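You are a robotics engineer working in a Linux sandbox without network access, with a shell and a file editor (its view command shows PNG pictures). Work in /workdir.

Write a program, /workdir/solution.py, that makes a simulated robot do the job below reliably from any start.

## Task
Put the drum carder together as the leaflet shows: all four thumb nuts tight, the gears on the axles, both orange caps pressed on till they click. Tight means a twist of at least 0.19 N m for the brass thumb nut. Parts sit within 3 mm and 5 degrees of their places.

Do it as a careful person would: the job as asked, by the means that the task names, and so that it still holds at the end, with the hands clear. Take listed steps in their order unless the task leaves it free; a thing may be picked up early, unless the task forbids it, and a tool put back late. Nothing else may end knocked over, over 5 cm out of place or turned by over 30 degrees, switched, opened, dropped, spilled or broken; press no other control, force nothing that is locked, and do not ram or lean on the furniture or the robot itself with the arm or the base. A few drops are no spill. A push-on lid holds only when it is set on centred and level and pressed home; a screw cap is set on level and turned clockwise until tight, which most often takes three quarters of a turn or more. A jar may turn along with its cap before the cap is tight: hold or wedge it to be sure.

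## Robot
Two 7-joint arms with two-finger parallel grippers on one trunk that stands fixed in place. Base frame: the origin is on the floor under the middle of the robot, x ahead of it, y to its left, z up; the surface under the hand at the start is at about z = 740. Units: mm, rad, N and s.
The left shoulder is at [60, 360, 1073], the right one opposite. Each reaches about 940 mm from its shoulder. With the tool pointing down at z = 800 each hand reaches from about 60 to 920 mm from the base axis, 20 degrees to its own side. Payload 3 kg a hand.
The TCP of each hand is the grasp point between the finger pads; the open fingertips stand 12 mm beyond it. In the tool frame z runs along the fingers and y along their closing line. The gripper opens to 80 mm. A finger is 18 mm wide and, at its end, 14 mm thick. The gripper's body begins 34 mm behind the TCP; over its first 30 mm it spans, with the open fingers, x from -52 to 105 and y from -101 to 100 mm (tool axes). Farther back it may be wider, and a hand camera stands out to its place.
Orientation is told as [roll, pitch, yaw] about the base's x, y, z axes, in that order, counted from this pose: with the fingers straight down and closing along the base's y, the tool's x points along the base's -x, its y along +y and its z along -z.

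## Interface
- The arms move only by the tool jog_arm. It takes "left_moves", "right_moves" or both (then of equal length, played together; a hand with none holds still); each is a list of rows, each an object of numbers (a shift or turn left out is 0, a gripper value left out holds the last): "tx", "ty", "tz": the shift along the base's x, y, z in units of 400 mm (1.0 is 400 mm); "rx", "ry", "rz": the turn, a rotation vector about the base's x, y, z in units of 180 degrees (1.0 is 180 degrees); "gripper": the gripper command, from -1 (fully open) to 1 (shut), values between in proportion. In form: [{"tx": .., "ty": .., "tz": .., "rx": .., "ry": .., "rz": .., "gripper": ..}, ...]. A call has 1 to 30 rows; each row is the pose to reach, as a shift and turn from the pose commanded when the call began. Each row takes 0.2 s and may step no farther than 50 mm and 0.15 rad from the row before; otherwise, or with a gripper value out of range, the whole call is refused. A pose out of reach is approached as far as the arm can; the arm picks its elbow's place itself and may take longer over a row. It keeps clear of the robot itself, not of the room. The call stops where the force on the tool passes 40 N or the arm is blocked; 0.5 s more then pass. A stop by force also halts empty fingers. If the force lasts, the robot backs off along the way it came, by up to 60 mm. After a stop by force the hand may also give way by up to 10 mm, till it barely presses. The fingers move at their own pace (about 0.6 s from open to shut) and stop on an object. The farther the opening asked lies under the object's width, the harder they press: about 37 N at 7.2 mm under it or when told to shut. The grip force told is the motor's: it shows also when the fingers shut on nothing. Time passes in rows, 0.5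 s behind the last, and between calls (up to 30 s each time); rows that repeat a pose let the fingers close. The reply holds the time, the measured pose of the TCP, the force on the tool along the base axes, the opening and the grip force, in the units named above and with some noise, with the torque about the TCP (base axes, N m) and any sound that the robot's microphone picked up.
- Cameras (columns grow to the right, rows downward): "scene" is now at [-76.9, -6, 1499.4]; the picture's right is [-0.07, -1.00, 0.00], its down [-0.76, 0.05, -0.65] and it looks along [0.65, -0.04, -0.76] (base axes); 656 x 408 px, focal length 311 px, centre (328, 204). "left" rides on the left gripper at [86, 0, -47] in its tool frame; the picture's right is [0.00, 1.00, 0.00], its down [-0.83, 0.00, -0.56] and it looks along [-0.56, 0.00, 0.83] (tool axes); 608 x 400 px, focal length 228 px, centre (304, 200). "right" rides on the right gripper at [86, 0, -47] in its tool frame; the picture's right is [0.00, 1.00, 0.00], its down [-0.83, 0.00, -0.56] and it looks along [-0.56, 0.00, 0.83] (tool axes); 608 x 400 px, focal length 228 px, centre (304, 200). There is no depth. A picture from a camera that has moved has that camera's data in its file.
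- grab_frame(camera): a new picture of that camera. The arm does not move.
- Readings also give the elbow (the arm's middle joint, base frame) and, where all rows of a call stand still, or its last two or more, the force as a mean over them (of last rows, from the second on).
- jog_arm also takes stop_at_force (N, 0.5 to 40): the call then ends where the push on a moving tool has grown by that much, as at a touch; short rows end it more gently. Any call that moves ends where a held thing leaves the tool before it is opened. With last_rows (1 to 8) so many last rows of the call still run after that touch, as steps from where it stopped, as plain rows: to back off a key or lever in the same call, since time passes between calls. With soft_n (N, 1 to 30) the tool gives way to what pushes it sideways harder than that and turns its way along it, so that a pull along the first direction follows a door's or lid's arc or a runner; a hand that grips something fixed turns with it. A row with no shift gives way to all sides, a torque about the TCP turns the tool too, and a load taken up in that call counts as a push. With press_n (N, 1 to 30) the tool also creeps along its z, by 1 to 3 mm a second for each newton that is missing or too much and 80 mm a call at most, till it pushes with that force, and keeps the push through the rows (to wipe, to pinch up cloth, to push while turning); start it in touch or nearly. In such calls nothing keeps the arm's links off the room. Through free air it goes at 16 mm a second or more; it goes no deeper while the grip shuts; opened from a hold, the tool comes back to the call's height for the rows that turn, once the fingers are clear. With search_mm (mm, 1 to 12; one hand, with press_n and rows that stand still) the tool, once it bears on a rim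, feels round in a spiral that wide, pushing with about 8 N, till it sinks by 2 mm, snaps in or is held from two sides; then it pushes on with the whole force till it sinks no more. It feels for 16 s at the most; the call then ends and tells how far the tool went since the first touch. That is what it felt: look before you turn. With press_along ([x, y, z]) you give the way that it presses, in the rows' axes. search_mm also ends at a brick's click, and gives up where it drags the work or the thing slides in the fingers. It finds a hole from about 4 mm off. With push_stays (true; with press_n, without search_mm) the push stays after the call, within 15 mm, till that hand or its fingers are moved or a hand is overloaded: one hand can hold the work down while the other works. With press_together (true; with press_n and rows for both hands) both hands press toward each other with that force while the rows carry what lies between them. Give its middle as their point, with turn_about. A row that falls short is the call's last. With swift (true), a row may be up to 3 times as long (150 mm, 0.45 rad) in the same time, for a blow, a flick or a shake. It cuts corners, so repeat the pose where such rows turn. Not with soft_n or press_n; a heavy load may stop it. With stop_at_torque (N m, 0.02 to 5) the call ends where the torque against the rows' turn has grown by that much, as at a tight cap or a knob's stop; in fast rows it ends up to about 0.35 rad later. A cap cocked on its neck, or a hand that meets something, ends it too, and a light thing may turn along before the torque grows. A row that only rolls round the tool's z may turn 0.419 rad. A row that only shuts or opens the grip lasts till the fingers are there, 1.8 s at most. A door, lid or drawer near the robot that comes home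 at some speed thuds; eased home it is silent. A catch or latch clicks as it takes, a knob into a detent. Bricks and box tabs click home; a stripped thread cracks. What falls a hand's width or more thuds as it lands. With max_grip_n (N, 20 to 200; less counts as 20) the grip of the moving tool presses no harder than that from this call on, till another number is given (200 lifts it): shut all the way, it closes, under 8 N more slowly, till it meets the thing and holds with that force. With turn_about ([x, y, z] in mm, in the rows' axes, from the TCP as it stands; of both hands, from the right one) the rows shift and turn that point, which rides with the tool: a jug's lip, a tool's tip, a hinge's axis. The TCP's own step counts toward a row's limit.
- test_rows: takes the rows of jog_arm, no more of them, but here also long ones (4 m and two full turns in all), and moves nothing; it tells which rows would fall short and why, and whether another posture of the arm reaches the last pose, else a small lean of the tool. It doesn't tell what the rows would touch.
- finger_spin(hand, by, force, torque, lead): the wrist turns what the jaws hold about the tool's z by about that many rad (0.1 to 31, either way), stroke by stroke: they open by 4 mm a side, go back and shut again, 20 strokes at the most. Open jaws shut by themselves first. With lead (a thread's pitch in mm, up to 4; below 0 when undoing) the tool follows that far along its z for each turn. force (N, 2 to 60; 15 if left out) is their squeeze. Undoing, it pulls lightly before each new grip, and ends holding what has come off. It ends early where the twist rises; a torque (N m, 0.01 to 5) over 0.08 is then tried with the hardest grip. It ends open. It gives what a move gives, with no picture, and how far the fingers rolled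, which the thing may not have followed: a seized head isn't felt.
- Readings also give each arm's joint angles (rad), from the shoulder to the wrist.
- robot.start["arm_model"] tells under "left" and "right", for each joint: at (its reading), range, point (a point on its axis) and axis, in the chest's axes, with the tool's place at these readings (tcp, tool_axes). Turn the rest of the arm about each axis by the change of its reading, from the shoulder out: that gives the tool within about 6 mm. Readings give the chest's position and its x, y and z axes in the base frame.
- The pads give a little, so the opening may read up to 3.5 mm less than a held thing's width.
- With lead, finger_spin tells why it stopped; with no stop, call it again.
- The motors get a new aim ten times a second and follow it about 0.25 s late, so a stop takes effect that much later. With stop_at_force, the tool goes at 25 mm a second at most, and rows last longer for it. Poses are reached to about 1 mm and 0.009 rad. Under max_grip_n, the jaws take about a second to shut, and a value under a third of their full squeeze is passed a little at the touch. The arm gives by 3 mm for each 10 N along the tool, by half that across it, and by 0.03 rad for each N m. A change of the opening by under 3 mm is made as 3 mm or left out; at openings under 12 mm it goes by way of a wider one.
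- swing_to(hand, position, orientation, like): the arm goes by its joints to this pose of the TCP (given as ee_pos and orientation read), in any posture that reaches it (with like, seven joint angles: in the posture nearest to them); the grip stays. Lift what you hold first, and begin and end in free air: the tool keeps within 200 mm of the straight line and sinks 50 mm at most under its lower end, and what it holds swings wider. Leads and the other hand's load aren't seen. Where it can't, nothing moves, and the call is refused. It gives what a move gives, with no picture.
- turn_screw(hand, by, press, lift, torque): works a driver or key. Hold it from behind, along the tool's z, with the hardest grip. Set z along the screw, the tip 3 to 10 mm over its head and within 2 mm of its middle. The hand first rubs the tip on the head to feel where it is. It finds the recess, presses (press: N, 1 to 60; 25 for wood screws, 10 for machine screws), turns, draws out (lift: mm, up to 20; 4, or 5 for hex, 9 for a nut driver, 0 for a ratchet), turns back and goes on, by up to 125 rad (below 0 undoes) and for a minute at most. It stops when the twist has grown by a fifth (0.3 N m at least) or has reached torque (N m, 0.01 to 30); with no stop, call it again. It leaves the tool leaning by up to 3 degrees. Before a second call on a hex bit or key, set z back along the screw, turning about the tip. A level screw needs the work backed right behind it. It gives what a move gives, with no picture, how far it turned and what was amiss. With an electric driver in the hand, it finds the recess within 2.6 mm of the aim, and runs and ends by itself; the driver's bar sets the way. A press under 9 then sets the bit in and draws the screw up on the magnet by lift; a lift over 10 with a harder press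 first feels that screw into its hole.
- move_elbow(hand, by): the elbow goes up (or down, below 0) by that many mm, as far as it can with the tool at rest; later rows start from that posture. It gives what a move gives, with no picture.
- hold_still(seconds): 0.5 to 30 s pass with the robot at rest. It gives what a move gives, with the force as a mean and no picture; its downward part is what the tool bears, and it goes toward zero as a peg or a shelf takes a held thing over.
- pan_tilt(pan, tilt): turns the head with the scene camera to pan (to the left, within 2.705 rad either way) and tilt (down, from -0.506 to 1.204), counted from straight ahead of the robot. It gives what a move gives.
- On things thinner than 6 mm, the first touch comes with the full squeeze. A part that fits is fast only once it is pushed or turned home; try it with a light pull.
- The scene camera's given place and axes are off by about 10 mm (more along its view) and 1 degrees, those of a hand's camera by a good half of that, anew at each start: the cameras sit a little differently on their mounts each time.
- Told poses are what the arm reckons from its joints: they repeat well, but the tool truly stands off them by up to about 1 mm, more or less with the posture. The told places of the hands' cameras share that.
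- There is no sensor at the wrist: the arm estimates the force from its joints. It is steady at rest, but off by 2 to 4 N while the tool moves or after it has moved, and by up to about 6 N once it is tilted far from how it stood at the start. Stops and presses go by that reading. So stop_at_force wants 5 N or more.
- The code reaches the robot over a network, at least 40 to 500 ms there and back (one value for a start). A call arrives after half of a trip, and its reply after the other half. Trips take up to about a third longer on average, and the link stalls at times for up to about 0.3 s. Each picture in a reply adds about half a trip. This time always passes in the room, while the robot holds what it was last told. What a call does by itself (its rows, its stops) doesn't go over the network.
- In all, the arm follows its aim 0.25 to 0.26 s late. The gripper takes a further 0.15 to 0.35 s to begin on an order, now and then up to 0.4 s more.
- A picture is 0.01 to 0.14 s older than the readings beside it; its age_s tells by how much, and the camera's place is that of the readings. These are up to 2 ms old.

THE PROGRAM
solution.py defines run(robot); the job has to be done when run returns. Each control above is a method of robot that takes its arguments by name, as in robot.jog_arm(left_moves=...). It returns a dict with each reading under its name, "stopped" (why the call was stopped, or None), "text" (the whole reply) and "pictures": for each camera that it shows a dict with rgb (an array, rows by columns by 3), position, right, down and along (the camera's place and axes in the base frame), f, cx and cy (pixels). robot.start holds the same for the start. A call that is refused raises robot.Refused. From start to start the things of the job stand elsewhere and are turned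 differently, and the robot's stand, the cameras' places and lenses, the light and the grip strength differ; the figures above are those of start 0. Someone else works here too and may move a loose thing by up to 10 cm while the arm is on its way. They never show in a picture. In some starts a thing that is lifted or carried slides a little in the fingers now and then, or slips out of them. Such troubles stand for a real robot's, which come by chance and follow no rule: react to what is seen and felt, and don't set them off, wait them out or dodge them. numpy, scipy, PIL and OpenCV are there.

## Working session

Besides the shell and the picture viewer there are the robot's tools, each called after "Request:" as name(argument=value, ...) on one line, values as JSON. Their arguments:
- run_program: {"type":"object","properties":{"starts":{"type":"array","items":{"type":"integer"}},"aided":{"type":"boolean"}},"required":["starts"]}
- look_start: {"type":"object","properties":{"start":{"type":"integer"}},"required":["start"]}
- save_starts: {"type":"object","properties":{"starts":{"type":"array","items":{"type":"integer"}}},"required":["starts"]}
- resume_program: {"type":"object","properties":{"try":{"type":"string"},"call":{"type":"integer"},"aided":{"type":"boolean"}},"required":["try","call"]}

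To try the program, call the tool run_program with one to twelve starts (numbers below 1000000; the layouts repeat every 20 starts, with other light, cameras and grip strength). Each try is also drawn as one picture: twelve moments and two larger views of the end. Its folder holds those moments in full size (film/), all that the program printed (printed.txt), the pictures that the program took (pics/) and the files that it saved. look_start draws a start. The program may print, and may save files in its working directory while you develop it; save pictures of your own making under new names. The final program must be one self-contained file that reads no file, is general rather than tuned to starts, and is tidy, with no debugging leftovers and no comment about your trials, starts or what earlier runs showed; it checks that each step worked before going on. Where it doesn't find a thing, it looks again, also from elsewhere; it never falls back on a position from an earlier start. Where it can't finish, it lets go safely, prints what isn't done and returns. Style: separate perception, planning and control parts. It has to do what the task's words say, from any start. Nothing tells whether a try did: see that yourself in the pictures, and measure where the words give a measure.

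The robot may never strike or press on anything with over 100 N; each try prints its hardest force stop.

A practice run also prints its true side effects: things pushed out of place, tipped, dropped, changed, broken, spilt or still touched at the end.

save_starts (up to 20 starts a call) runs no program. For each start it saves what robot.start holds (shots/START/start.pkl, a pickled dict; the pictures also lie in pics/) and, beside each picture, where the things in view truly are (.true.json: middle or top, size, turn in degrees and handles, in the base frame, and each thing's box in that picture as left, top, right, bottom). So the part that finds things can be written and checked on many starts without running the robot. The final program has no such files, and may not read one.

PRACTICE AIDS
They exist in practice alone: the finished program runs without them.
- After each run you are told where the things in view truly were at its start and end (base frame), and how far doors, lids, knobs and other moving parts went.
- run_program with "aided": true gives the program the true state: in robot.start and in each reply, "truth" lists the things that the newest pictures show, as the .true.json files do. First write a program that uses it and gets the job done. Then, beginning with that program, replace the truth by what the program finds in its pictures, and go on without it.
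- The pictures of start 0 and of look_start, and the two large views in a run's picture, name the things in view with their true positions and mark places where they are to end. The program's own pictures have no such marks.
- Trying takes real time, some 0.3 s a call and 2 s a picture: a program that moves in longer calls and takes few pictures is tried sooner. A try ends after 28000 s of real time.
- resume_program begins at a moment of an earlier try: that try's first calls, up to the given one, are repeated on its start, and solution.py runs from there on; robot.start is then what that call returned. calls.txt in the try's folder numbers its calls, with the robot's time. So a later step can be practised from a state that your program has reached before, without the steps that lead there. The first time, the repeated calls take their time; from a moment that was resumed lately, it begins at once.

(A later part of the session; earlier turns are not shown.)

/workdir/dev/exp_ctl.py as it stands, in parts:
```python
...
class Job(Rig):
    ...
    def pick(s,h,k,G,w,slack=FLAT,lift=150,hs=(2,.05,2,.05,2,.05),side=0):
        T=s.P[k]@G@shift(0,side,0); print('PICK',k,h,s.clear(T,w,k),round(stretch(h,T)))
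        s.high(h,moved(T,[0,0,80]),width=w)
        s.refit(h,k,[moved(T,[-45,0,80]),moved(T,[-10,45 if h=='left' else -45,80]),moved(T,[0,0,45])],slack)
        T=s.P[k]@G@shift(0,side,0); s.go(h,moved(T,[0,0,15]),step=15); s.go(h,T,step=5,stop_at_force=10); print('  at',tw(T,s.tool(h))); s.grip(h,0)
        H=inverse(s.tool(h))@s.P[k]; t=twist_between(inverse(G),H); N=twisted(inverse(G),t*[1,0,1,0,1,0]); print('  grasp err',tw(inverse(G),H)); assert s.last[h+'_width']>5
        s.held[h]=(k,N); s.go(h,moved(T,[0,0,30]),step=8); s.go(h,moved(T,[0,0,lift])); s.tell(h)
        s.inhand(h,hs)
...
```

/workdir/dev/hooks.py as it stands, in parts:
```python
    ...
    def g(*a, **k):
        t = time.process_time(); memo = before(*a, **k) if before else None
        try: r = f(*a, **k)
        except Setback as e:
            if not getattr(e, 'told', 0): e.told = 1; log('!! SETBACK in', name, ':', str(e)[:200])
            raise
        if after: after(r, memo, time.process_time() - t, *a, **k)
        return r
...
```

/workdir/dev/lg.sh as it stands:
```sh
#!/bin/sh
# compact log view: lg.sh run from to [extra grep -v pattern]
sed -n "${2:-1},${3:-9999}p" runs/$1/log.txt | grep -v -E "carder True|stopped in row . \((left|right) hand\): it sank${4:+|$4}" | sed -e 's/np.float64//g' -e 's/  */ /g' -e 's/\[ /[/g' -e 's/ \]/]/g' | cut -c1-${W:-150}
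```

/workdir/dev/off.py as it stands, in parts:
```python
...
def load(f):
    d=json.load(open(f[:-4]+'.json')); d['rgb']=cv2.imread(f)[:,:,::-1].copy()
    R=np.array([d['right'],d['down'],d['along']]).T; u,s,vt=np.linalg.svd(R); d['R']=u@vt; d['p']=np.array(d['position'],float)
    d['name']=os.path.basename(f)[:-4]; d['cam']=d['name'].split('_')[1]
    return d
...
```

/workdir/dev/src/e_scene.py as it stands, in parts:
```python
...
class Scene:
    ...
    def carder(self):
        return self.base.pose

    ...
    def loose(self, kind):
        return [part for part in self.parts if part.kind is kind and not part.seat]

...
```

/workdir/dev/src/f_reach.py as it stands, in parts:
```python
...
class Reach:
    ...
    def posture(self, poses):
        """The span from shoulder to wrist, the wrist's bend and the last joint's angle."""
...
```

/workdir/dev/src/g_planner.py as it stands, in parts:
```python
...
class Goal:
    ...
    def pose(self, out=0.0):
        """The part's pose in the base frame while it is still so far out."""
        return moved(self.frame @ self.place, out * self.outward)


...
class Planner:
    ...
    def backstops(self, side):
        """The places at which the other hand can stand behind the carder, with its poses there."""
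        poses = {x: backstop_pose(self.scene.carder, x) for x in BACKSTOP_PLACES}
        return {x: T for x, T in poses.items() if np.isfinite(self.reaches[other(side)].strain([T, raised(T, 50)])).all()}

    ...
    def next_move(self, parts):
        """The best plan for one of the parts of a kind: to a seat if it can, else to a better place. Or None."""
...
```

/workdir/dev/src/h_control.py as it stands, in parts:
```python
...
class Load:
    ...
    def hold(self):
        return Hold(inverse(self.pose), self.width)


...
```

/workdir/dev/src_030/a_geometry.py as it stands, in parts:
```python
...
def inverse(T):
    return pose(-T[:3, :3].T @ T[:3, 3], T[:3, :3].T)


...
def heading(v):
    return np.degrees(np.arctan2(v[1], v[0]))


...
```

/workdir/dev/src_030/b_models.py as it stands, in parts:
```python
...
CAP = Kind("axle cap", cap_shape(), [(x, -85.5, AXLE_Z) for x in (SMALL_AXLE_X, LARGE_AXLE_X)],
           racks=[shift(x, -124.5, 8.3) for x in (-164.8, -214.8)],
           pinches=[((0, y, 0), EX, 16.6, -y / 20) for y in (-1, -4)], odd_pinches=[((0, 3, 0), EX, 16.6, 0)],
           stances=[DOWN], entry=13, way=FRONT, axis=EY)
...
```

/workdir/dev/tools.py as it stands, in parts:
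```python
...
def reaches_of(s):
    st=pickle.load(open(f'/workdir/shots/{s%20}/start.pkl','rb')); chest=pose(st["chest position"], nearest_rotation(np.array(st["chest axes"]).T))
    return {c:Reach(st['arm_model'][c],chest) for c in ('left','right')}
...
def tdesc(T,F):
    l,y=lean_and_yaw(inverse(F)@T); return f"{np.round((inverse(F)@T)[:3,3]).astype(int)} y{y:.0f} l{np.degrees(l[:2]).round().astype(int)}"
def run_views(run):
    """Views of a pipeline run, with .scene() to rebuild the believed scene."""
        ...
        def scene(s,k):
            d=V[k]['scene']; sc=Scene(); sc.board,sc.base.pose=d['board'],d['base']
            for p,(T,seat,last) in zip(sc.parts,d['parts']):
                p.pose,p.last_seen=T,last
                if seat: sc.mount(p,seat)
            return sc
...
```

```bash
cd /workdir; W=190 sh dev/lg.sh 032_start204 1 400 "follow|trace|axle shift|force (left|right)" | head -120
```

```text
 1738.5 #936 MOUNTED side wall (0, 34.0, 31)
 1738.5 #936 MOUNTED side wall (0, -34.0, 31)
 1738.5 #936 MOUNTED feed chute (-102.0, 0, 0)
 1738.5 #936 MOUNTED small drum (-51.0, 0, 56.5)
 1738.5 #936 MOUNTED large drum (18.0, 0, 56.5)
 1738.5 #936 MOUNTED bearing rail (0, 34.0, 69)
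 1738.5 #936 MOUNTED bearing rail (0, -34.0, 69)
 1738.5 #936 MOUNTED drum guard (-76.0, 0, 81)
 1738.5 #936 MOUNTED brush bar (76.0, 0, 81)
 1738.5 #936 MOUNTED thumb nut (-76.0, -34.0, 93)
 1738.5 #936 MOUNTED thumb nut (76.0, -34.0, 93)
 1738.5 #936 MOUNTED thumb nut (76.0, 34.0, 93)
 1738.5 #936 MOUNTED thumb nut (-76.0, 34.0, 93)
 1738.5 #936 == crank gear
 1738.5 #936 PLAN crank gear right pick [172 -199 54] y-91 l[25 12] o63 | put [17 -60 59] y-87 l[25 -11] short 0.0 bs None seat 
 1750.8 #938 swing_to None right [343.8, -119.2, 989.9] [0.71, -0.56, 0.0, 2.96, -0.68, 0.42, -1.51] [0.71, -0.56, 0.0, 2.96, -0.68, 0.42, -1.51]
 1762.1 #947 grip 41.8 err [-0.2 -0.6 0.2 0.3 0.1 0.2]
 1777.7 #961 lined up [-0.2 -51.4 0.3 0.1 0. -0.1] F [-0.8 -0.2 0.1]
 1779.1 #962 CAUGHT [0.8 -46.2 -0.4 0.3 0.1 -0.2] F [-2.2 -1.3 1.]
 1785.3 #963 wriggled [0.4 -45.4 -1. 0.3 0.1 -0.2] F [-0.7 -4.6 1.8]
 1787.9 #964 CAUGHT [0.6 -22. -0.6 0.3 0.1 -0.1] F [-1.2 -4.2 -0.2]
 1803.6 #965 felt [3.4 -1. -0. -0.6 0.2 0.5] F [-3.7 -0.9 -1.6]
 1803.6 #965 letting go [3.4 -1. -0. -0.6 0.2 0.5] F [-3.7 -0.9 -1.6]
 1810.2 #973 MOUNTED crank gear (18.0, -59, 56.5)
 1810.2 #973 == white gear
 1810.2 #973 PLAN white gear right pick [72 -198 91] y179 l[0 0] o26 | put [-51 -59 94] y180 l[0 0] short 0.0 bs None seat 
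 1816.7 #975 swing_to None right [432.6, 4.6, 990.1] [0.68, 0.02, 0.09, 2.26, -0.01, 0.86, -0.46] [0.77, 0.02, 0.0, 2.27, -0.0, 0.85, -0.47]
 1825.4 #983 grip 9.8 err [-0.3 0. 0.1 -0.1 0.2 -0.]
 1839.0 #997 lined up [-0.1 -51.1 -0.3 -0.1 -0.1 0.1] F [-1.2 -1.9 -1.7]
 1840.4 #998 CAUGHT [-0.6 -46.7 0.8 -0.1 -0.1 0.2] F [-1.4 -1.2 -0.9]
 1846.4 #999 wriggled [1.3 -45.1 1.1 -0.1 -0.1 0.1] F [-1.2 -1.1 0.1]
 1850.7 #1000 letting go [1.7 0.1 1.4 -0.1 0. 0.2] F [-0.8 -1.1 -0.2]
 1857.1 #1008 MOUNTED white gear (-51.0, -59, 56.5)
 1857.1 #1008 == axle cap
 1857.1 #1008 PLAN axle cap left pick [-164 -133 16] y-90 l[35 0] o33 | put [18 -94 63] y-90 l[35 0] short 0.0 bs 12 seat 
 1864.9 #1010 swing_to None right [360.1, -395.2, 1120.3] [-0.11, -0.83, -0.01, 2.67, -0.01, 1.31, -0.11] [-0.12, -0.83, 0.0, 2.67, 0.0, 1.31, -0.12]
 1870.5 #1011 swing_to None left [539.7, 265.9, 990.4] [0.72, -0.18, -0.52, 2.76, 0.13, -0.07, -3.42] [0.34, -0.15, 0.0, 2.69, 0.91, -0.01, -4.03]
 1877.2 #1016 move_elbow None left [541.2, 266.1, 819.3] [2.85, -0.49, -2.68, 2.67, 0.11, -0.57, -3.52] []
 1882.9 #1018 swing_to None left [511.1, 180.5, 990.0] [0.28, -0.16, -0.02, 2.74, -0.64, -0.06, -2.56] [0.26, -0.16, 0.0, 2.74, -0.59, -0.06, -2.6]
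 1887.2 #1021 move_elbow None left [511.1, 179.6, 817.6] [-0.09, 0.38, 0.38, 2.34, -2.7, 0.18, -0.56] []
 1892.7 #1025 grip 16.1 err [-0.2 0.6 0.3 0.1 -0.1 -0.1]
 1896.5 #1029 move_elbow None left [525.5, 223.4, 822.0] [-0.31, 0.4, 0.49, 2.33, -2.79, 0.16, -0.6] []
 1896.5 #1029 !! SETBACK in travel : the left hand has no safe way
 1896.5 #1029 placing ('[18 -94 64] y-90 l[35 0]', (0.0), (18.0, -85.5, 56.5))
 1897.7 #1030 move_elbow None left [525.5, 223.7, 821.9] [-0.31, 0.4, 0.5, 2.33, -2.79, 0.16, -0.6] []
 1907.2 #1037 swing_to None right [657.8, -32.1, 989.6] [0.45, 0.48, 0.06, 1.6, -0.03, 1.06, -2.29] [0.5, 0.48, 0.0, 1.6, 0.0, 1.06, -2.31]
 1917.8 #1046 lined up [0.8 -14.6 -0.3 -0.1 -0.1 0.2] F [-0.7 -1. -0.9]
 1919.9 #1047 push [0.5 -2.3 -0.3 -0.1 -0.1 0.] F [-3.1 -2.2 1.5]
 1920.9 #1048 push [0.6 -2.2 -0.4 -0.2 -0.1 0.] F [-6.3 -0.3 1.1]
 1921.9 #1049 HEARD heard: snap
 1921.9 #1049 push [1. -0.8 -0.5 -0.3 -0.1 0.] F [-7.5 -2.4 -0.1]
 1922.9 #1050 push [0.6 -0.8 -0.4 -0.2 -0.1 -0.] F [-5.3 -2. 0.]
 1922.9 #1050 letting go [0.6 -0.8 -0.4 -0.2 -0.1 -0.] F [-5.3 -2. 0.]
 1934.5 #1057 swing_to None right [359.6, -394.9, 1119.8] [-0.12, -0.83, 0.0, 2.67, 0.0, 1.31, -0.11] [-0.12, -0.83, 0.0, 2.67, 0.0, 1.31, -0.12]
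 1937.2 #1062 MOUNTED axle cap (18.0, -85.5, 56.5)
 1937.2 #1062 == axle cap
 1937.2 #1062 PLAN axle cap left pick [-214 -132 16] y-90 l[30 0] o33 | put [-50 -94 64] y-93 l[30 9] short 0.0 bs -12 seat 
 1941.0 #1065 move_elbow None left [528.2, 227.5, 817.6] [-0.26, 0.42, 0.39, 2.28, -2.58, 0.06, -0.83] []
 1948.2 #1067 swing_to None left [556.0, 312.9, 990.5] [0.62, -0.17, -0.51, 2.68, 0.27, 0.1, -3.63] [0.16, -0.14, 0.0, 2.65, 0.6, 0.14, -3.88]
 1952.8 #1071 move_elbow None left [555.7, 312.7, 817.6] [2.68, -0.47, -2.6, 2.63, 0.16, -0.41, -3.66] []
 1957.4 #1073 swing_to None left [519.9, 277.9, 990.1] [0.29, -0.24, -0.06, 2.78, 0.38, 0.08, -3.6] [0.24, -0.23, 0.0, 2.77, 0.43, 0.09, -3.63]
 1973.0 #1079 grip 16.1 err [-0.2 -0.3 -0. -0.1 -0.2 0.1]
 1975.6 #1082 !! SETBACK in travel : the left hand has no safe way
 1975.6 #1082 placing ('[-50 -94 64] y-93 l[30 9]', (0.0), (-51.0, -85.5, 56.5))
 1979.1 #1085 move_elbow None left [509.0, 132.8, 911.3] [1.03, 0.3, -0.3, 2.25, 2.16, -0.32, 1.28] []
 1981.6 #1088 move_elbow None left [479.2, 47.4, 910.9] [1.08, 0.39, -0.17, 2.09, 2.25, -0.46, 1.33] []
 1987.4 #1091 swing_to None right [665.8, -9.3, 990.3] [0.49, 0.54, 0.04, 1.52, -0.02, 1.08, -2.27] [0.52, 0.54, 0.0, 1.52, 0.0, 1.09, -2.28]
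 1997.9 #1100 lined up [-0.1 -14.8 -0.2 0.1 0. 0.1] F [-1. -1.1 0.3]
 1999.3 #1101 push [-0. -10.1 -0.9 0.1 0. 0.1] F [-1.1 -1.1 -0.3]
 1999.3 #1101 CAUGHT [-0. -10.1 -0.9 0.1 0. 0.1] F [-1.1 -1.1 -0.3]
 2002.7 #1102 stopped: stopped in row 15 (left hand): the arm was blocked (arm near the other arm); the commanded pose is now the measured one
 2002.7 #1102 wriggled [-0.2 -9.6 -1.5 0.2 0. 0.1] F [1. -0.3 1.3]
 2003.5 #1103 stopped: stopped in row 1 (left hand): the arm was blocked (arm near the other arm); the commanded pose is now the measured one
 2003.5 #1103 push [-0.3 -9.6 -1.4 0.2 0. 0.1] F [0. 0. 0.]
 2003.5 #1103 CAUGHT [-0.3 -9.6 -1.4 0.2 0. 0.1] F [0. 0. 0.]
 2007.7 #1104 stopped: stopped in row 19 (left hand): the arm was blocked (forearm on the other arm); the commanded pose is now the measured one
 2007.7 #1104 wriggled [-1.2 -9.3 -1.1 0.2 0. 0.1] F [-1.5 -3.2 -0.5]
 2008.4 #1105 stopped: stopped in row 1 (left hand): the arm was blocked (forearm on the other arm); the commanded pose is now the measured one
 2008.4 #1105 push [-1.3 -9.4 -1.2 0.2 0. 0.1] F [-1.4 -3.2 -0.2]
 2008.4 #1105 CAUGHT [-1.3 -9.4 -1.2 0.2 0. 0.1] F [-1.4 -3.2 -0.2]
 2009.2 #1106 stopped: stopped in row 2 (left hand): the arm was blocked (arm near the other arm); the commanded pose is now the measured one
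 2009.2 #1106 push [-1.2 -9.5 -1.2 0.1 0. 0.1] F [-1.5 -3. -0.1]
 2009.2 #1106 felt [-1.2 -9.5 -1.2 0.1 0. 0.1] F [-1.5 -3. -0.1]
 2010.0 #1107 stopped: stopped in row 2 (left hand): the arm was blocked (arm near the other arm); the commanded pose is now the measured one
 2010.0 #1107 push [-1.2 -9.5 -1.2 0.1 0. 0.1] F [-1.4 -3. 0.]
 2011.0 #1108 push [-1.2 -9.5 -1.2 0.1 0. 0.1] F [-1.3 -3. -0.1]
 2011.0 #1108 !! SETBACK in snap_on : the cap did not click
 2012.6 #1109 push [-0.5 -28.2 -0.9 0.3 -0. 0.1] F [1. -2.4 -0.2]
 2020.1 #1113 swing_to None right [359.6, -395.1, 1120.1] [-0.11, -0.83, -0.0, 2.67, -0.0, 1.31, -0.12] [-0.12, -0.83, 0.0, 2.67, 0.0, 1.31, -0.12]
 2020.1 #1113 placing ('[-54 -94 63] y-85 l[31 -18]', (0.0), (-51.0, -85.5, 56.5))
 2021.1 #1114 move_elbow None left [491.5, 91.4, 829.9] [1.52, 0.63, -0.67, 2.24, 2.13, -0.09, 1.63] []
 2022.7 #1115 push [-1.8 -27.9 89. 0.3 -0. 0.1] F [0.6 -1.2 -0.7]
 2025.5 #1116 push [5.7 -30.3 87.8 8.3 -46.6 70.] F [-1. -1.5 0.9]
 2026.5 #1117 push [5. -29.7 158.3 8.3 -46.9 70.4] F [0. -1.7 0.]
 2026.5 #1117 !! SETBACK in act : swing_to was refused: it found no way there; nothing moved
 2029.2 #1118 push [42.5 -27.6 159.7 0. -30.2 0.7] F [-1.7 -2.6 1.2]
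 2029.2 #1118 !! SETBACK in act : swing_to was refused: it found no way there; nothing moved
 2029.2 #1118 placing ('[-50 -94 64] y-93 l[30 9]', (0.0), (-51.0, -85.5, 56.5))
 2030.3 #1119 move_elbow None left [478.5, 53.7, 990.0] [-0.55, 0.29, 1.3, 2.14, 2.65, -0.33, 0.83] []
 2032.0 #1120 push [42.9 -27.8 79.8 -0.1 -0.3 0.4] F [-2.7 -1. 0.5]
 2033.1 #1122 move_elbow None left [477.4, 49.9, 910.6] [0.65, 0.38, 0.31, 2.17, 1.93, -0.57, 1.59] []
 2034.3 #1123 push [-47.5 -28.3 79.5 -0.1 -0.3 0.4] F [-1.8 -1.6 0.3]
 2035.6 #1125 move_elbow None left [506.5, 135.1, 910.4] [0.63, 0.26, 0.15, 2.34, 1.83, -0.4, 1.6] []
 2038.0 #1126 push [-0.2 -24.6 -0. -0.1 -0.3 0.3] F [-0.5 -1.1 0.9]
 2042.3 #1128 swing_to None right [665.5, -9.8, 989.4] [0.49, 0.54, 0.04, 1.52, -0.02, 1.09, -2.27] [0.52, 0.54, 0.0, 1.52, -0.0, 1.09, -2.28]
 2052.8 #1135 push [-0.2 -21.1 -0.2 -0.1 -0.3 0.4] F [-1.3 -2.4 0.5]
 2053.8 #1136 push [-0.6 -17.9 -0.5 -0.1 -0.3 0.4] F [-1.6 -0.6 -0.3]
 2054.8 #1137 push [-0. -14.9 0.2 -0.1 -0.3 0.4] F [-1.6 -0.9 -0.5]
 2054.8 #1137 lined up [-0. -14.9 0.2 -0.1 -0.3 0.4] F [-1.6 -0.9 -0.5]
 2056.0 #1138 stopped: stopped in row 3 (left hand): the arm was blocked (arm near the other arm); the commanded pose is now the measured one
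 2056.0 #1138 push [0. -10.7 -0. -0.1 -0.3 0.4] F [-0.6 -3.9 -0.1]
 2056.0 #1138 CAUGHT [0. -10.7 -0. -0.1 -0.3 0.4] F [-0.6 -3.9 -0.1]
 2060.9 #1139 wriggled [0.3 -10.2 1.1 -0.2 -0.3 0.5] F [-1. 0. -2.6]
 2061.8 #1140 stopped: stopped in row 2 (left hand): the arm was blocked (arm near the other arm); the commanded pose is now the measured one
 2061.8 #1140 push [0.1 -10.4 1. -0.3 -0.3 0.5] F [-0.4 -0.3 -0.9]
 2061.8 #1140 CAUGHT [0.1 -10.4 1. -0.3 -0.3 0.5] F [-0.4 -0.3 -0.9]
 2066.4 #1141 stopped: stopped in row 20 (left hand): the arm was blocked; the commanded pose is now the measured one
 2066.4 #1141 wriggled [-0.7 -9.1 0.7 -0.1 -0.3 0.5] F [1.4 -2.2 0.1]
 2067.2 #1142 stopped: stopped in row 1 (left hand): the arm was blocked (arm near the other arm); the commanded pose is now the measured one
 2067.2 #1142 push [-0.7 -9.1 0.3 -0.1 -0.3 0.5] F [0.8 -1.5 0.3]
```

View /workdir/runs/032_start204/film.png

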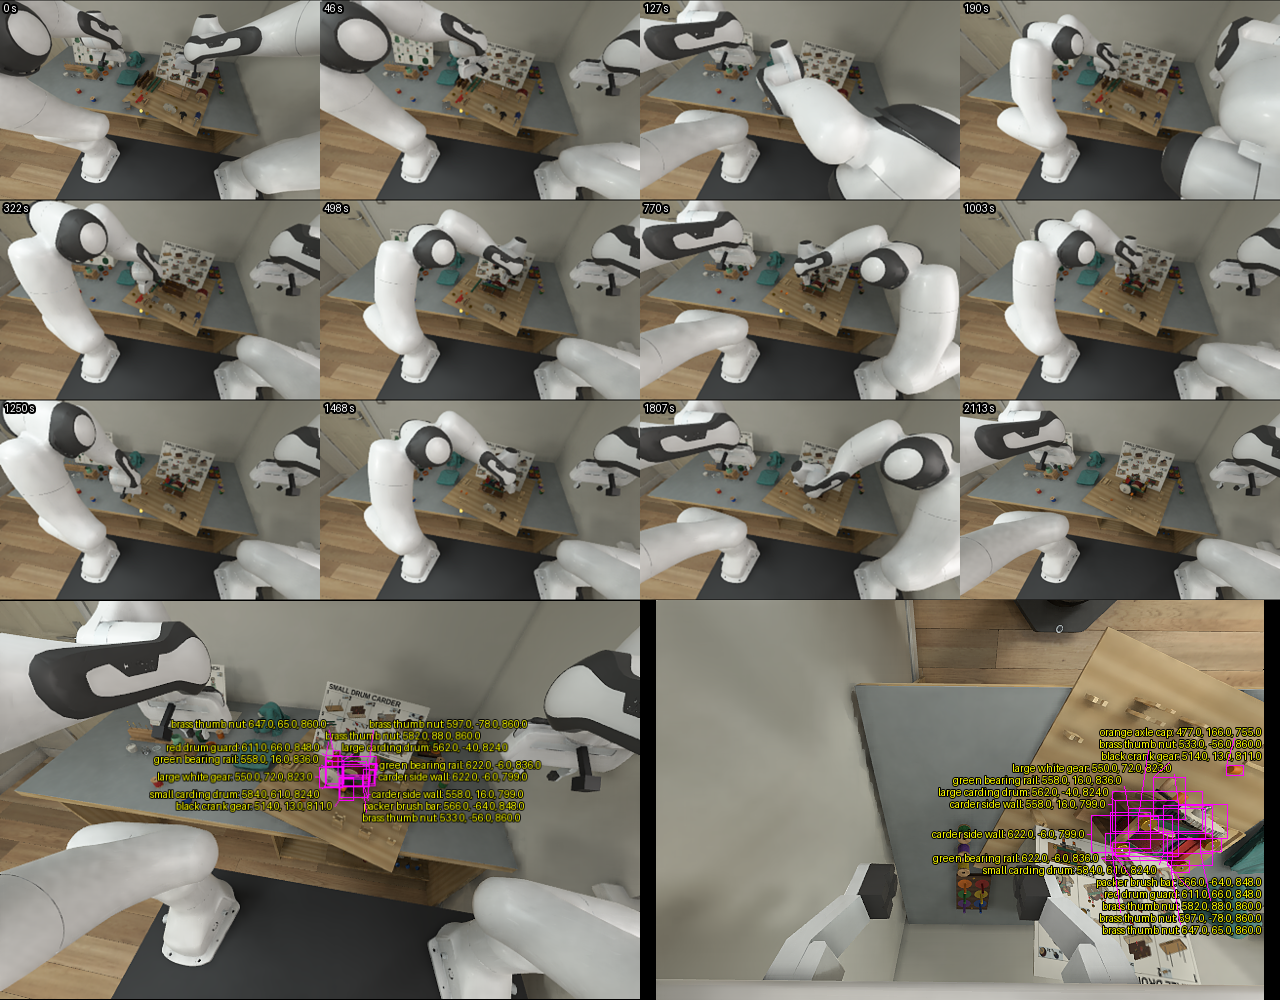

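```bash
cd /workdir; cat /tmp/pt.txt | sed 's/  */ /g' | grep -E "start|NONE|relay|early|drum|gear|cap" | cut -c1-130; sed -n 115,140p dev/tools.py; grep -n "def reaches_of" -A6 dev/tools.py
```

```text
start 8 [ 600.8 -125.13]
 early thumb nut r tilt 0 pick [ 83 -152 17] y-70 l[-19 -7] o41 | put [-244 -247 17] y-120 l[-17 10] 6.1
 small drum r pick [ 260 -149 33] y-90 l[ -5 -10] o56 | put [-51 0 59] y-90 l[-5 0] short 0.0 bs None gc 0.0 3.1
 large drum r pick [232 35 78] y180 l[0 0] o66 | put [18 0 84] y180 l[0 0] short 0.0 bs None gc 0.0 0.2
 relay bearing rail r tilt 0 pick [-136 -91 23] y-90 l[40 0] o30 | put [-176 -91 23] y-90 l[40 0] 13.8
 drum guard r pick [-186 -164 20] y-90 l[10 0] o30 | put [-76 35 89] y-90 l[10 0] short 2.0 bs None gc 0.0 2.0
 relay thumb nut r tilt 37 pick [-119 -286 10] y-90 l[22 0] o41 | put [-244 -159 15] y-140 l[-10 11] 3.4
 crank gear r pick [ 172 -199 55] y-93 l[25 11] o63 | put [ 18 -60 59] y-90 l[25 0] short 0.0 bs None gc 0.0 8.6
 white gear r pick [ 65 -198 89] y-180 l[ 0 -10] o26 | put [-51 -59 94] y180 l[0 0] short 0.0 bs None gc 0.0 0.2
 axle cap l pick [-165 -130 17] y90 l[10 0] o33 | put [-56 -91 63] y94 l[ 11 -40] short 0.0 bs -12 gc 0.0 1.4
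 axle cap l pick [-215 -132 16] y-90 l[25 0] o33 | put [ 21 -93 64] y-94 l[25 19] short 0.0 bs -12 gc 0.0 1.4
start 17 [700.8 -75.13]
 early thumb nut r tilt 0 pick [ 173 -151 18] y-136 l[-14 14] o41 | put [-239 -245 18] y-140 l[-13 15] 40.6
 early thumb nut r tilt 0 pick [ -10 -174 15] y117 l[0 0] o41 | put [ -70 -190 15] y120 l[0 0] 3.6
 relay side wall l tilt 0 pick [-268 -8 58] y90 l[5 0] o30 | put [ 140 -100 55] y-0 l[ 0 -5] 2.2
 small drum r pick [ 261 -149 33] y-90 l[-5 0] o56 | put [-51 0 59] y-90 l[-5 0] short 0.0 bs None gc 0.0 0.1
 large drum r pick [232 35 78] y180 l[0 0] o66 | put [18 0 84] y180 l[0 0] short 0.0 bs None gc 0.0 0.1
 relay bearing rail r tilt 0 pick [-136 -91 23] y-90 l[40 0] o30 | put [ 0 -243 16] y-90 l[40 0] 8.5
 drum guard l pick [-186 -235 18] y90 l[0 0] o30 | put [-76 -36 87] y90 l[0 0] short 4.0 bs None gc 0.0 1.8
 relay thumb nut r tilt 38 pick [ -43 -286 10] y-90 l[23 0] o41 | put [-209 -249 15] y-160 l[-5 14] 3.7
 crank gear r pick [ 172 -200 55] y-93 l[30 11] o63 | put [ 17 -60 59] y-87 l[ 30 -11] short 0.0 bs None gc 0.2 8.5
 white gear l pick [ 71 -198 89] y-0 l[0 0] o26 | put [-51 -59 94] y-0 l[0 0] short 0.0 bs None gc 0.0 0.1
 axle cap l pick [-165 -131 17] y90 l[15 0] o33 | put [-55 -92 64] y94 l[ 16 -29] short 0.0 bs 0 gc 0.0 0.9
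 axle cap l pick [-215 -132 16] y90 l[25 0] o33 | put [ 21 -93 64] y86 l[25 19] short 0.0 bs -12 gc 0.0 0.5
start 3 [650.8 74.87]
 small drum l pick [ 261 -149 33] y90 l[5 0] o56 | put [-51 0 59] y90 l[5 0] short 0.0 bs None gc 0.0 0.2
 large drum r pick [232 35 78] y180 l[0 0] o66 | put [18 0 84] y180 l[0 0] short 0.0 bs None gc 0.0 0.2
 relay bearing rail l tilt 0 pick [-136 76 25] y90 l[0 0] o30 | put [-176 76 25] y90 l[0 0] 8.3
 drum guard l pick [-186 -162 18] y90 l[0 0] o30 | put [-76 36 87] y90 l[0 0] short 4.0 bs None gc 0.0 1.4
 crank gear r pick [ 172 -199 55] y-93 l[30 11] o63 | put [ 17 -61 59] y-87 l[ 30 -11] short 0.0 bs None gc 0.2 10.6
 white gear r pick [ 71 -198 89] y180 l[0 0] o26 | put [-51 -59 94] y180 l[0 0] short 0.0 bs None gc 0.0 0.2
 axle cap l pick [-215 -132 16] y90 l[25 0] o33 | put [ 21 -93 64] y86 l[25 19] short 0.0 bs -12 gc 0.0 1.0
 axle cap l pick [-165 -131 17] y90 l[15 0] o33 | put [-55 -92 64] y94 l[ 16 -29] short 0.0 bs 0 gc 0.0 1.2
start 4 [600.8 24.87]
 early thumb nut l tilt 0 pick [ 99 -142 15] y-68 l[-14 -6] o41 | put [-246 -249 15] y-60 l[-13 -7] 5.5
 relay feed chute l tilt 9 pick [-209 -296 39] y36 l[-8 25] o66 | put [ -80 -130 42] y-180 l[ 0 -30] 3.3
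 small drum r pick [ 261 -149 33] y-90 l[-5 0] o56 | put [-51 0 59] y-90 l[-5 0] short 0.0 bs None gc 0.0 0.3
 large drum r pick [232 35 78] y180 l[0 0] o66 | put [18 0 84] y180 l[0 0] short 0.0 bs None gc 0.0 0.1
 relay bearing rail l tilt 0 pick [-136 76 25] y90 l[0 0] o30 | put [-176 76 25] y90 l[0 0] 7.2
 drum guard l pick [-186 -163 18] y90 l[0 0] o30 | put [-76 36 87] y90 l[0 0] short 4.0 bs None gc 0.0 1.2
 relay thumb nut l tilt 50 pick [ -63 -286 11] y-90 l[35 0] o34 | put [-246 -159 15] y-60 l[-13 -7] 4.0
 relay thumb nut l tilt 44 pick [-112 -285 11] y-90 l[34 0] o41 | put [-246 -189 15] y-60 l[-9 -5] 4.5
 crank gear r pick [ 172 -200 55] y-93 l[30 11] o63 | put [ 17 -60 59] y-87 l[ 30 -11] short 0.0 bs None gc 0.2 5.7
 white gear r pick [ 71 -198 89] y180 l[0 0] o26 | put [-51 -59 94] y180 l[0 0] short 0.0 bs None gc 0.0 0.1
 axle cap l pick [-215 -132 16] y90 l[25 0] o33 | put [ 21 -93 64] y86 l[25 19] short 0.0 bs -12 gc 0.0 0.8
 axle cap l pick [-165 -130 17] y90 l[10 0] o33 | put [-56 -91 63] y94 l[ 11 -40] short 0.0 bs -12 gc 0.0 1.5
start 6 [700.8 -25.13]
 early thumb nut r tilt 0 pick [ 124 -138 15] y-98 l[-5 1] o41 | put [ -70 -249 15] y-100 l[-5 1] 3.1
 early thumb nut r tilt 0 pick [ 49 -139 15] y-100 l[-5 1] o41 | put [ -70 -190 15] y-140 l[-3 4] 4.4
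 small drum r pick [ 261 -149 33] y90 l[0 0] o56 | put [-51 0 60] y90 l[0 0] short 0.0 bs None gc 0.0 0.3
 large drum r pick [232 35 78] y180 l[0 0] o66 | put [18 0 84] y180 l[0 0] short 0.0 bs None gc 0.0 0.1
 relay bearing rail r tilt 0 pick [-136 -91 23] y-90 l[40 0] o30 | put [ 0 -243 16] y-90 l[40 0] 6.0
 drum guard l pick [-186 -235 18] y90 l[0 0] o30 | put [-76 -36 87] y90 l[0 0] short 4.0 bs None gc 0.0 0.8
 crank gear r pick [ 172 -200 55] y-93 l[30 11] o63 | put [ 17 -61 59] y-87 l[ 30 -11] short 0.0 bs None gc 0.2 6.8
 white gear l pick [ 71 -198 89] y-0 l[0 0] o26 | put [-51 -59 94] y-0 l[0 0] short 0.0 bs None gc 0.0 0.2
 axle cap l pick [-215 -131 17] y90 l[15 0] o33 | put [-55 -92 64] y94 l[ 16 -29] short 0.0 bs 0 gc 0.0 0.8
 axle cap l pick [-165 -131 17] y90 l[15 0] o33 | put [ 23 -92 63] y85 l[16 39] short 0.0 bs 0 gc 0.0 0.8
start 0 [ 650.8 -125.13]
 early thumb nut r tilt 0 pick [ 137 -119 15] y-83 l[-10 -1] o41 | put [ -71 -219 15] y-60 l[-9 -5] 4.7
 small drum r pick [ 261 -149 33] y-90 l[-5 0] o56 | put [-51 0 59] y-90 l[-5 0] short 0.0 bs None gc 0.0 0.4
 large drum r pick [232 35 78] y180 l[0 0] o66 | put [18 0 84] y180 l[0 0] short 0.0 bs None gc 0.0 0.1
 relay bearing rail r tilt 0 pick [-136 -91 23] y-90 l[40 0] o30 | put [-176 -91 23] y-90 l[40 0] 9.9
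 drum guard l pick [-186 -234 20] y90 l[-5 0] o30 | put [-76 -35 89] y90 l[-5 0] short 2.0 bs None gc 0.0 1.5
 relay thumb nut r tilt 11 pick [ -57 -287 6] y-90 l[1 0] o41 | put [-245 -160 12] y140 l[6 8] 4.7
 relay thumb nut r tilt 13 pick [-131 -285 12] y90 l[8 0] o41 | put [-245 -161 18] y-60 l[4 2] 4.5
 crank gear r pick [ 172 -200 55] y-93 l[30 11] o63 | put [ 17 -60 59] y-87 l[ 30 -11] short 0.0 bs None gc 0.2 6.8
 white gear l pick [ 65 -198 89] y0 l[ 0 -10] o26 | put [-51 -59 94] y-0 l[0 0] short 0.0 bs None gc 0.0 0.1
 axle cap l pick [-165 -131 17] y90 l[15 0] o33 | put [-55 -92 64] y94 l[ 16 -29] short 0.0 bs 0 gc 0.0 0.9
 axle cap l pick [-215 -132 16] y90 l[25 0] o33 | put [ 21 -93 64] y86 l[25 19] short 0.0 bs -12 gc 0.0 1.1
start 7 [650.8 -75.13]
 small drum r pick [ 261 -149 33] y-90 l[-5 0] o56 | put [-51 0 59] y-90 l[-5 0] short 0.0 bs None gc 0.0 0.3
 large drum r pick [232 35 78] y180 l[0 0] o66 | put [18 0 84] y180 l[0 0] short 0.0 bs None gc 0.0 0.1
 relay bearing rail r tilt 0 pick [-136 -91 23] y-90 l[40 0] o30 | put [-176 -91 23] y-90 l[40 0] 12.7
 drum guard l pick [-186 -163 18] y-90 l[0 0] o30 | put [-76 36 87] y-90 l[0 0] short 4.0 bs None gc 0.0 2.5
 relay thumb nut r tilt 12 pick [ -77 -283 9] y-90 l[-8 0] o41 | put [-243 -159 15] y-160 l[-7 19] 3.5
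 crank gear r pick [ 172 -200 55] y-93 l[30 11] o63 | put [ 17 -60 59] y-87 l[ 30 -11] short 0.0 bs None gc 0.2 6.0
 white gear l pick [ 71 -198 89] y-0 l[0 0] o26 | put [-51 -59 94] y-0 l[0 0] short 0.0 bs None gc 0.0 0.2
 axle cap l pick [-165 -131 17] y90 l[15 0] o33 | put [-55 -92 64] y94 l[ 16 -29] short 0.0 bs 0 gc 0.0 0.7
 axle cap l pick [-215 -132 16] y90 l[25 0] o33 | put [ 21 -93 64] y86 l[25 19] short 0.0 bs -12 gc 0.0 0.3
    """Views of a pipeline run, with .scene() to rebuild the believed scene."""
    run='/workdir/runs/'+run; V=[]; f=open(run+'/views.pkl','rb')
    while True:
        try: d=pickle.load(f)
        except EOFError: break
        V.append(d)
    PICS=sorted([p for p in glob.glob(run+'/pics/*.png') if not os.path.basename(p).startswith('000')],key=lambda p:int(os.path.basename(p).split('_')[0]))
    PICS=PICS[len(PICS)-len(V):]
    class Lazy:
        data=V
        def __len__(s): return len(V)
        @functools.lru_cache(None)
        def view(s,k):
            d=V[k]; p=PICS[k][:-4]
            j=json.load(open(p+'.json')); j['rgb']=cv2.imread(p+'.png')[:,:,::-1].copy()
            c=Camera(); c.error=next((e['err'] for e in V[k:] if e['side']==d['side'] and np.abs(e['err']).sum()>0),d['err'])
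            v=View(j,c,d['width']); v.name=f"{k}{d['side'][0]}"
            if d['load']: v.carried=[(KINDS[d['load'][0]].shape, v.tool@d['load'][1])]
            return v
        def __getitem__(s,k): return [s.view(i) for i in range(len(V))[k]] if isinstance(k,slice) else s.view(k)
        def scene(s,k):
            d=V[k]['scene']; sc=Scene(); sc.board,sc.base.pose=d['board'],d['base']
            for p,(T,seat,last) in zip(sc.parts,d['parts']):
                p.pose,p.last_seen=T,last
                if seat: sc.mount(p,seat)
            return sc
98:def reaches_of(s):
99-    st=pickle.load(open(f'/workdir/shots/{s%20}/start.pkl','rb')); chest=pose(st["chest position"], nearest_rotation(np.array(st["chest axes"]).T))
100-    return {c:Reach(st['arm_model'][c],chest) for c in ('left','right')}
101-def true_scene(s):
102-    sc=Scene(); K=kit(s); sc.board=K@shift(-36.5,-.5,747); sc.base.pose=sc.board@BASE.racks[0]
103-    for kind in STEPS:
104-        ps=[p for p in sc.parts if p.kind is kind]
```

```bash
cd /workdir; cat > /tmp/d1.py <<'EOF'
exec(open('dev/tools.py').read())
V=run_views('032_start204')
k=[i for i,d in enumerate(V.data) if d['call']>1008][0]
sc=V.scene(k); R=reaches_of(4); pl=Planner(sc,R)
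print(sc.carder[:3,3], heading(sc.carder[:3,0]), [ (p.kind.name,p.pose[:3,3].round()) for p in sc.loose(CAP)])
print('backstops',{s:list(pl.backstops(s)) for s in R})
P=pl.next_move(sc.loose(CAP)); g=P.put.goal; T=g.pose()@P.hold.tool
print(P.side,tdesc(P.pick.pose@P.hold.tool,sc.board),tdesc(T,sc.carder),P.put.backstop,R['left'].posture(T),R['left'].posture(P.pick.pose@P.hold.tool))
for p in sc.loose(CAP): print(np.round((inverse(sc.board)@p.pose)[:3],2))
ck=[f for f in os.listdir('dev/ckpt') if f.startswith('1857.1')]; st=pickle.load(open('dev/ckpt/'+ck[0],'rb'))
s4=pickle.load(open('shots/4/start.pkl','rb'))
print(np.round(st['model']['left']['point'][0]),np.round(s4['arm_model']['left']['point'][0]),s4['chest position'])
print(np.round(st['model']['left']['at'],2),np.round(s4['arm_model']['left']['at'],2))
EOF
OMP_NUM_THREADS=1 python /tmp/d1.py
```

```text
[588.7    6.28 765.44] -109.08238333438914 [('axle cap', array([534., 220., 756.])), ('axle cap', array([550., 268., 756.]))]
backstops {'left': [-12, 0, 12], 'right': [-12, 0, 12]}
left [-164 -133   16] y-90 l[35  0] [ 18 -94  63] y-90 l[35  0] 12 (np.float64(459.2793447355637), np.float64(0.16094410854185803), np.float64(-0.9623695326881568)) (np.float64(447.9478588370571), np.float64(0.24184352273131662), np.float64(-0.018747017477563688))
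[[   1.      0.01    0.   -164.4 ]
 [  -0.01    1.     -0.   -123.89]
 [  -0.      0.      1.      9.12]]
[[   1.      0.      0.   -214.3 ]
 [  -0.      1.     -0.   -123.69]
 [  -0.      0.      1.      8.91]]
[ 60. 360.   0.] [ 60. 360.   0.] [-0.1, 0.1, 1072.9]
[-0.17 -0.2   0.04  2.43  0.01  0.91 -0.14] [ 0.05 -0.25  0.08  2.33  0.02  1.06  0.12]
```

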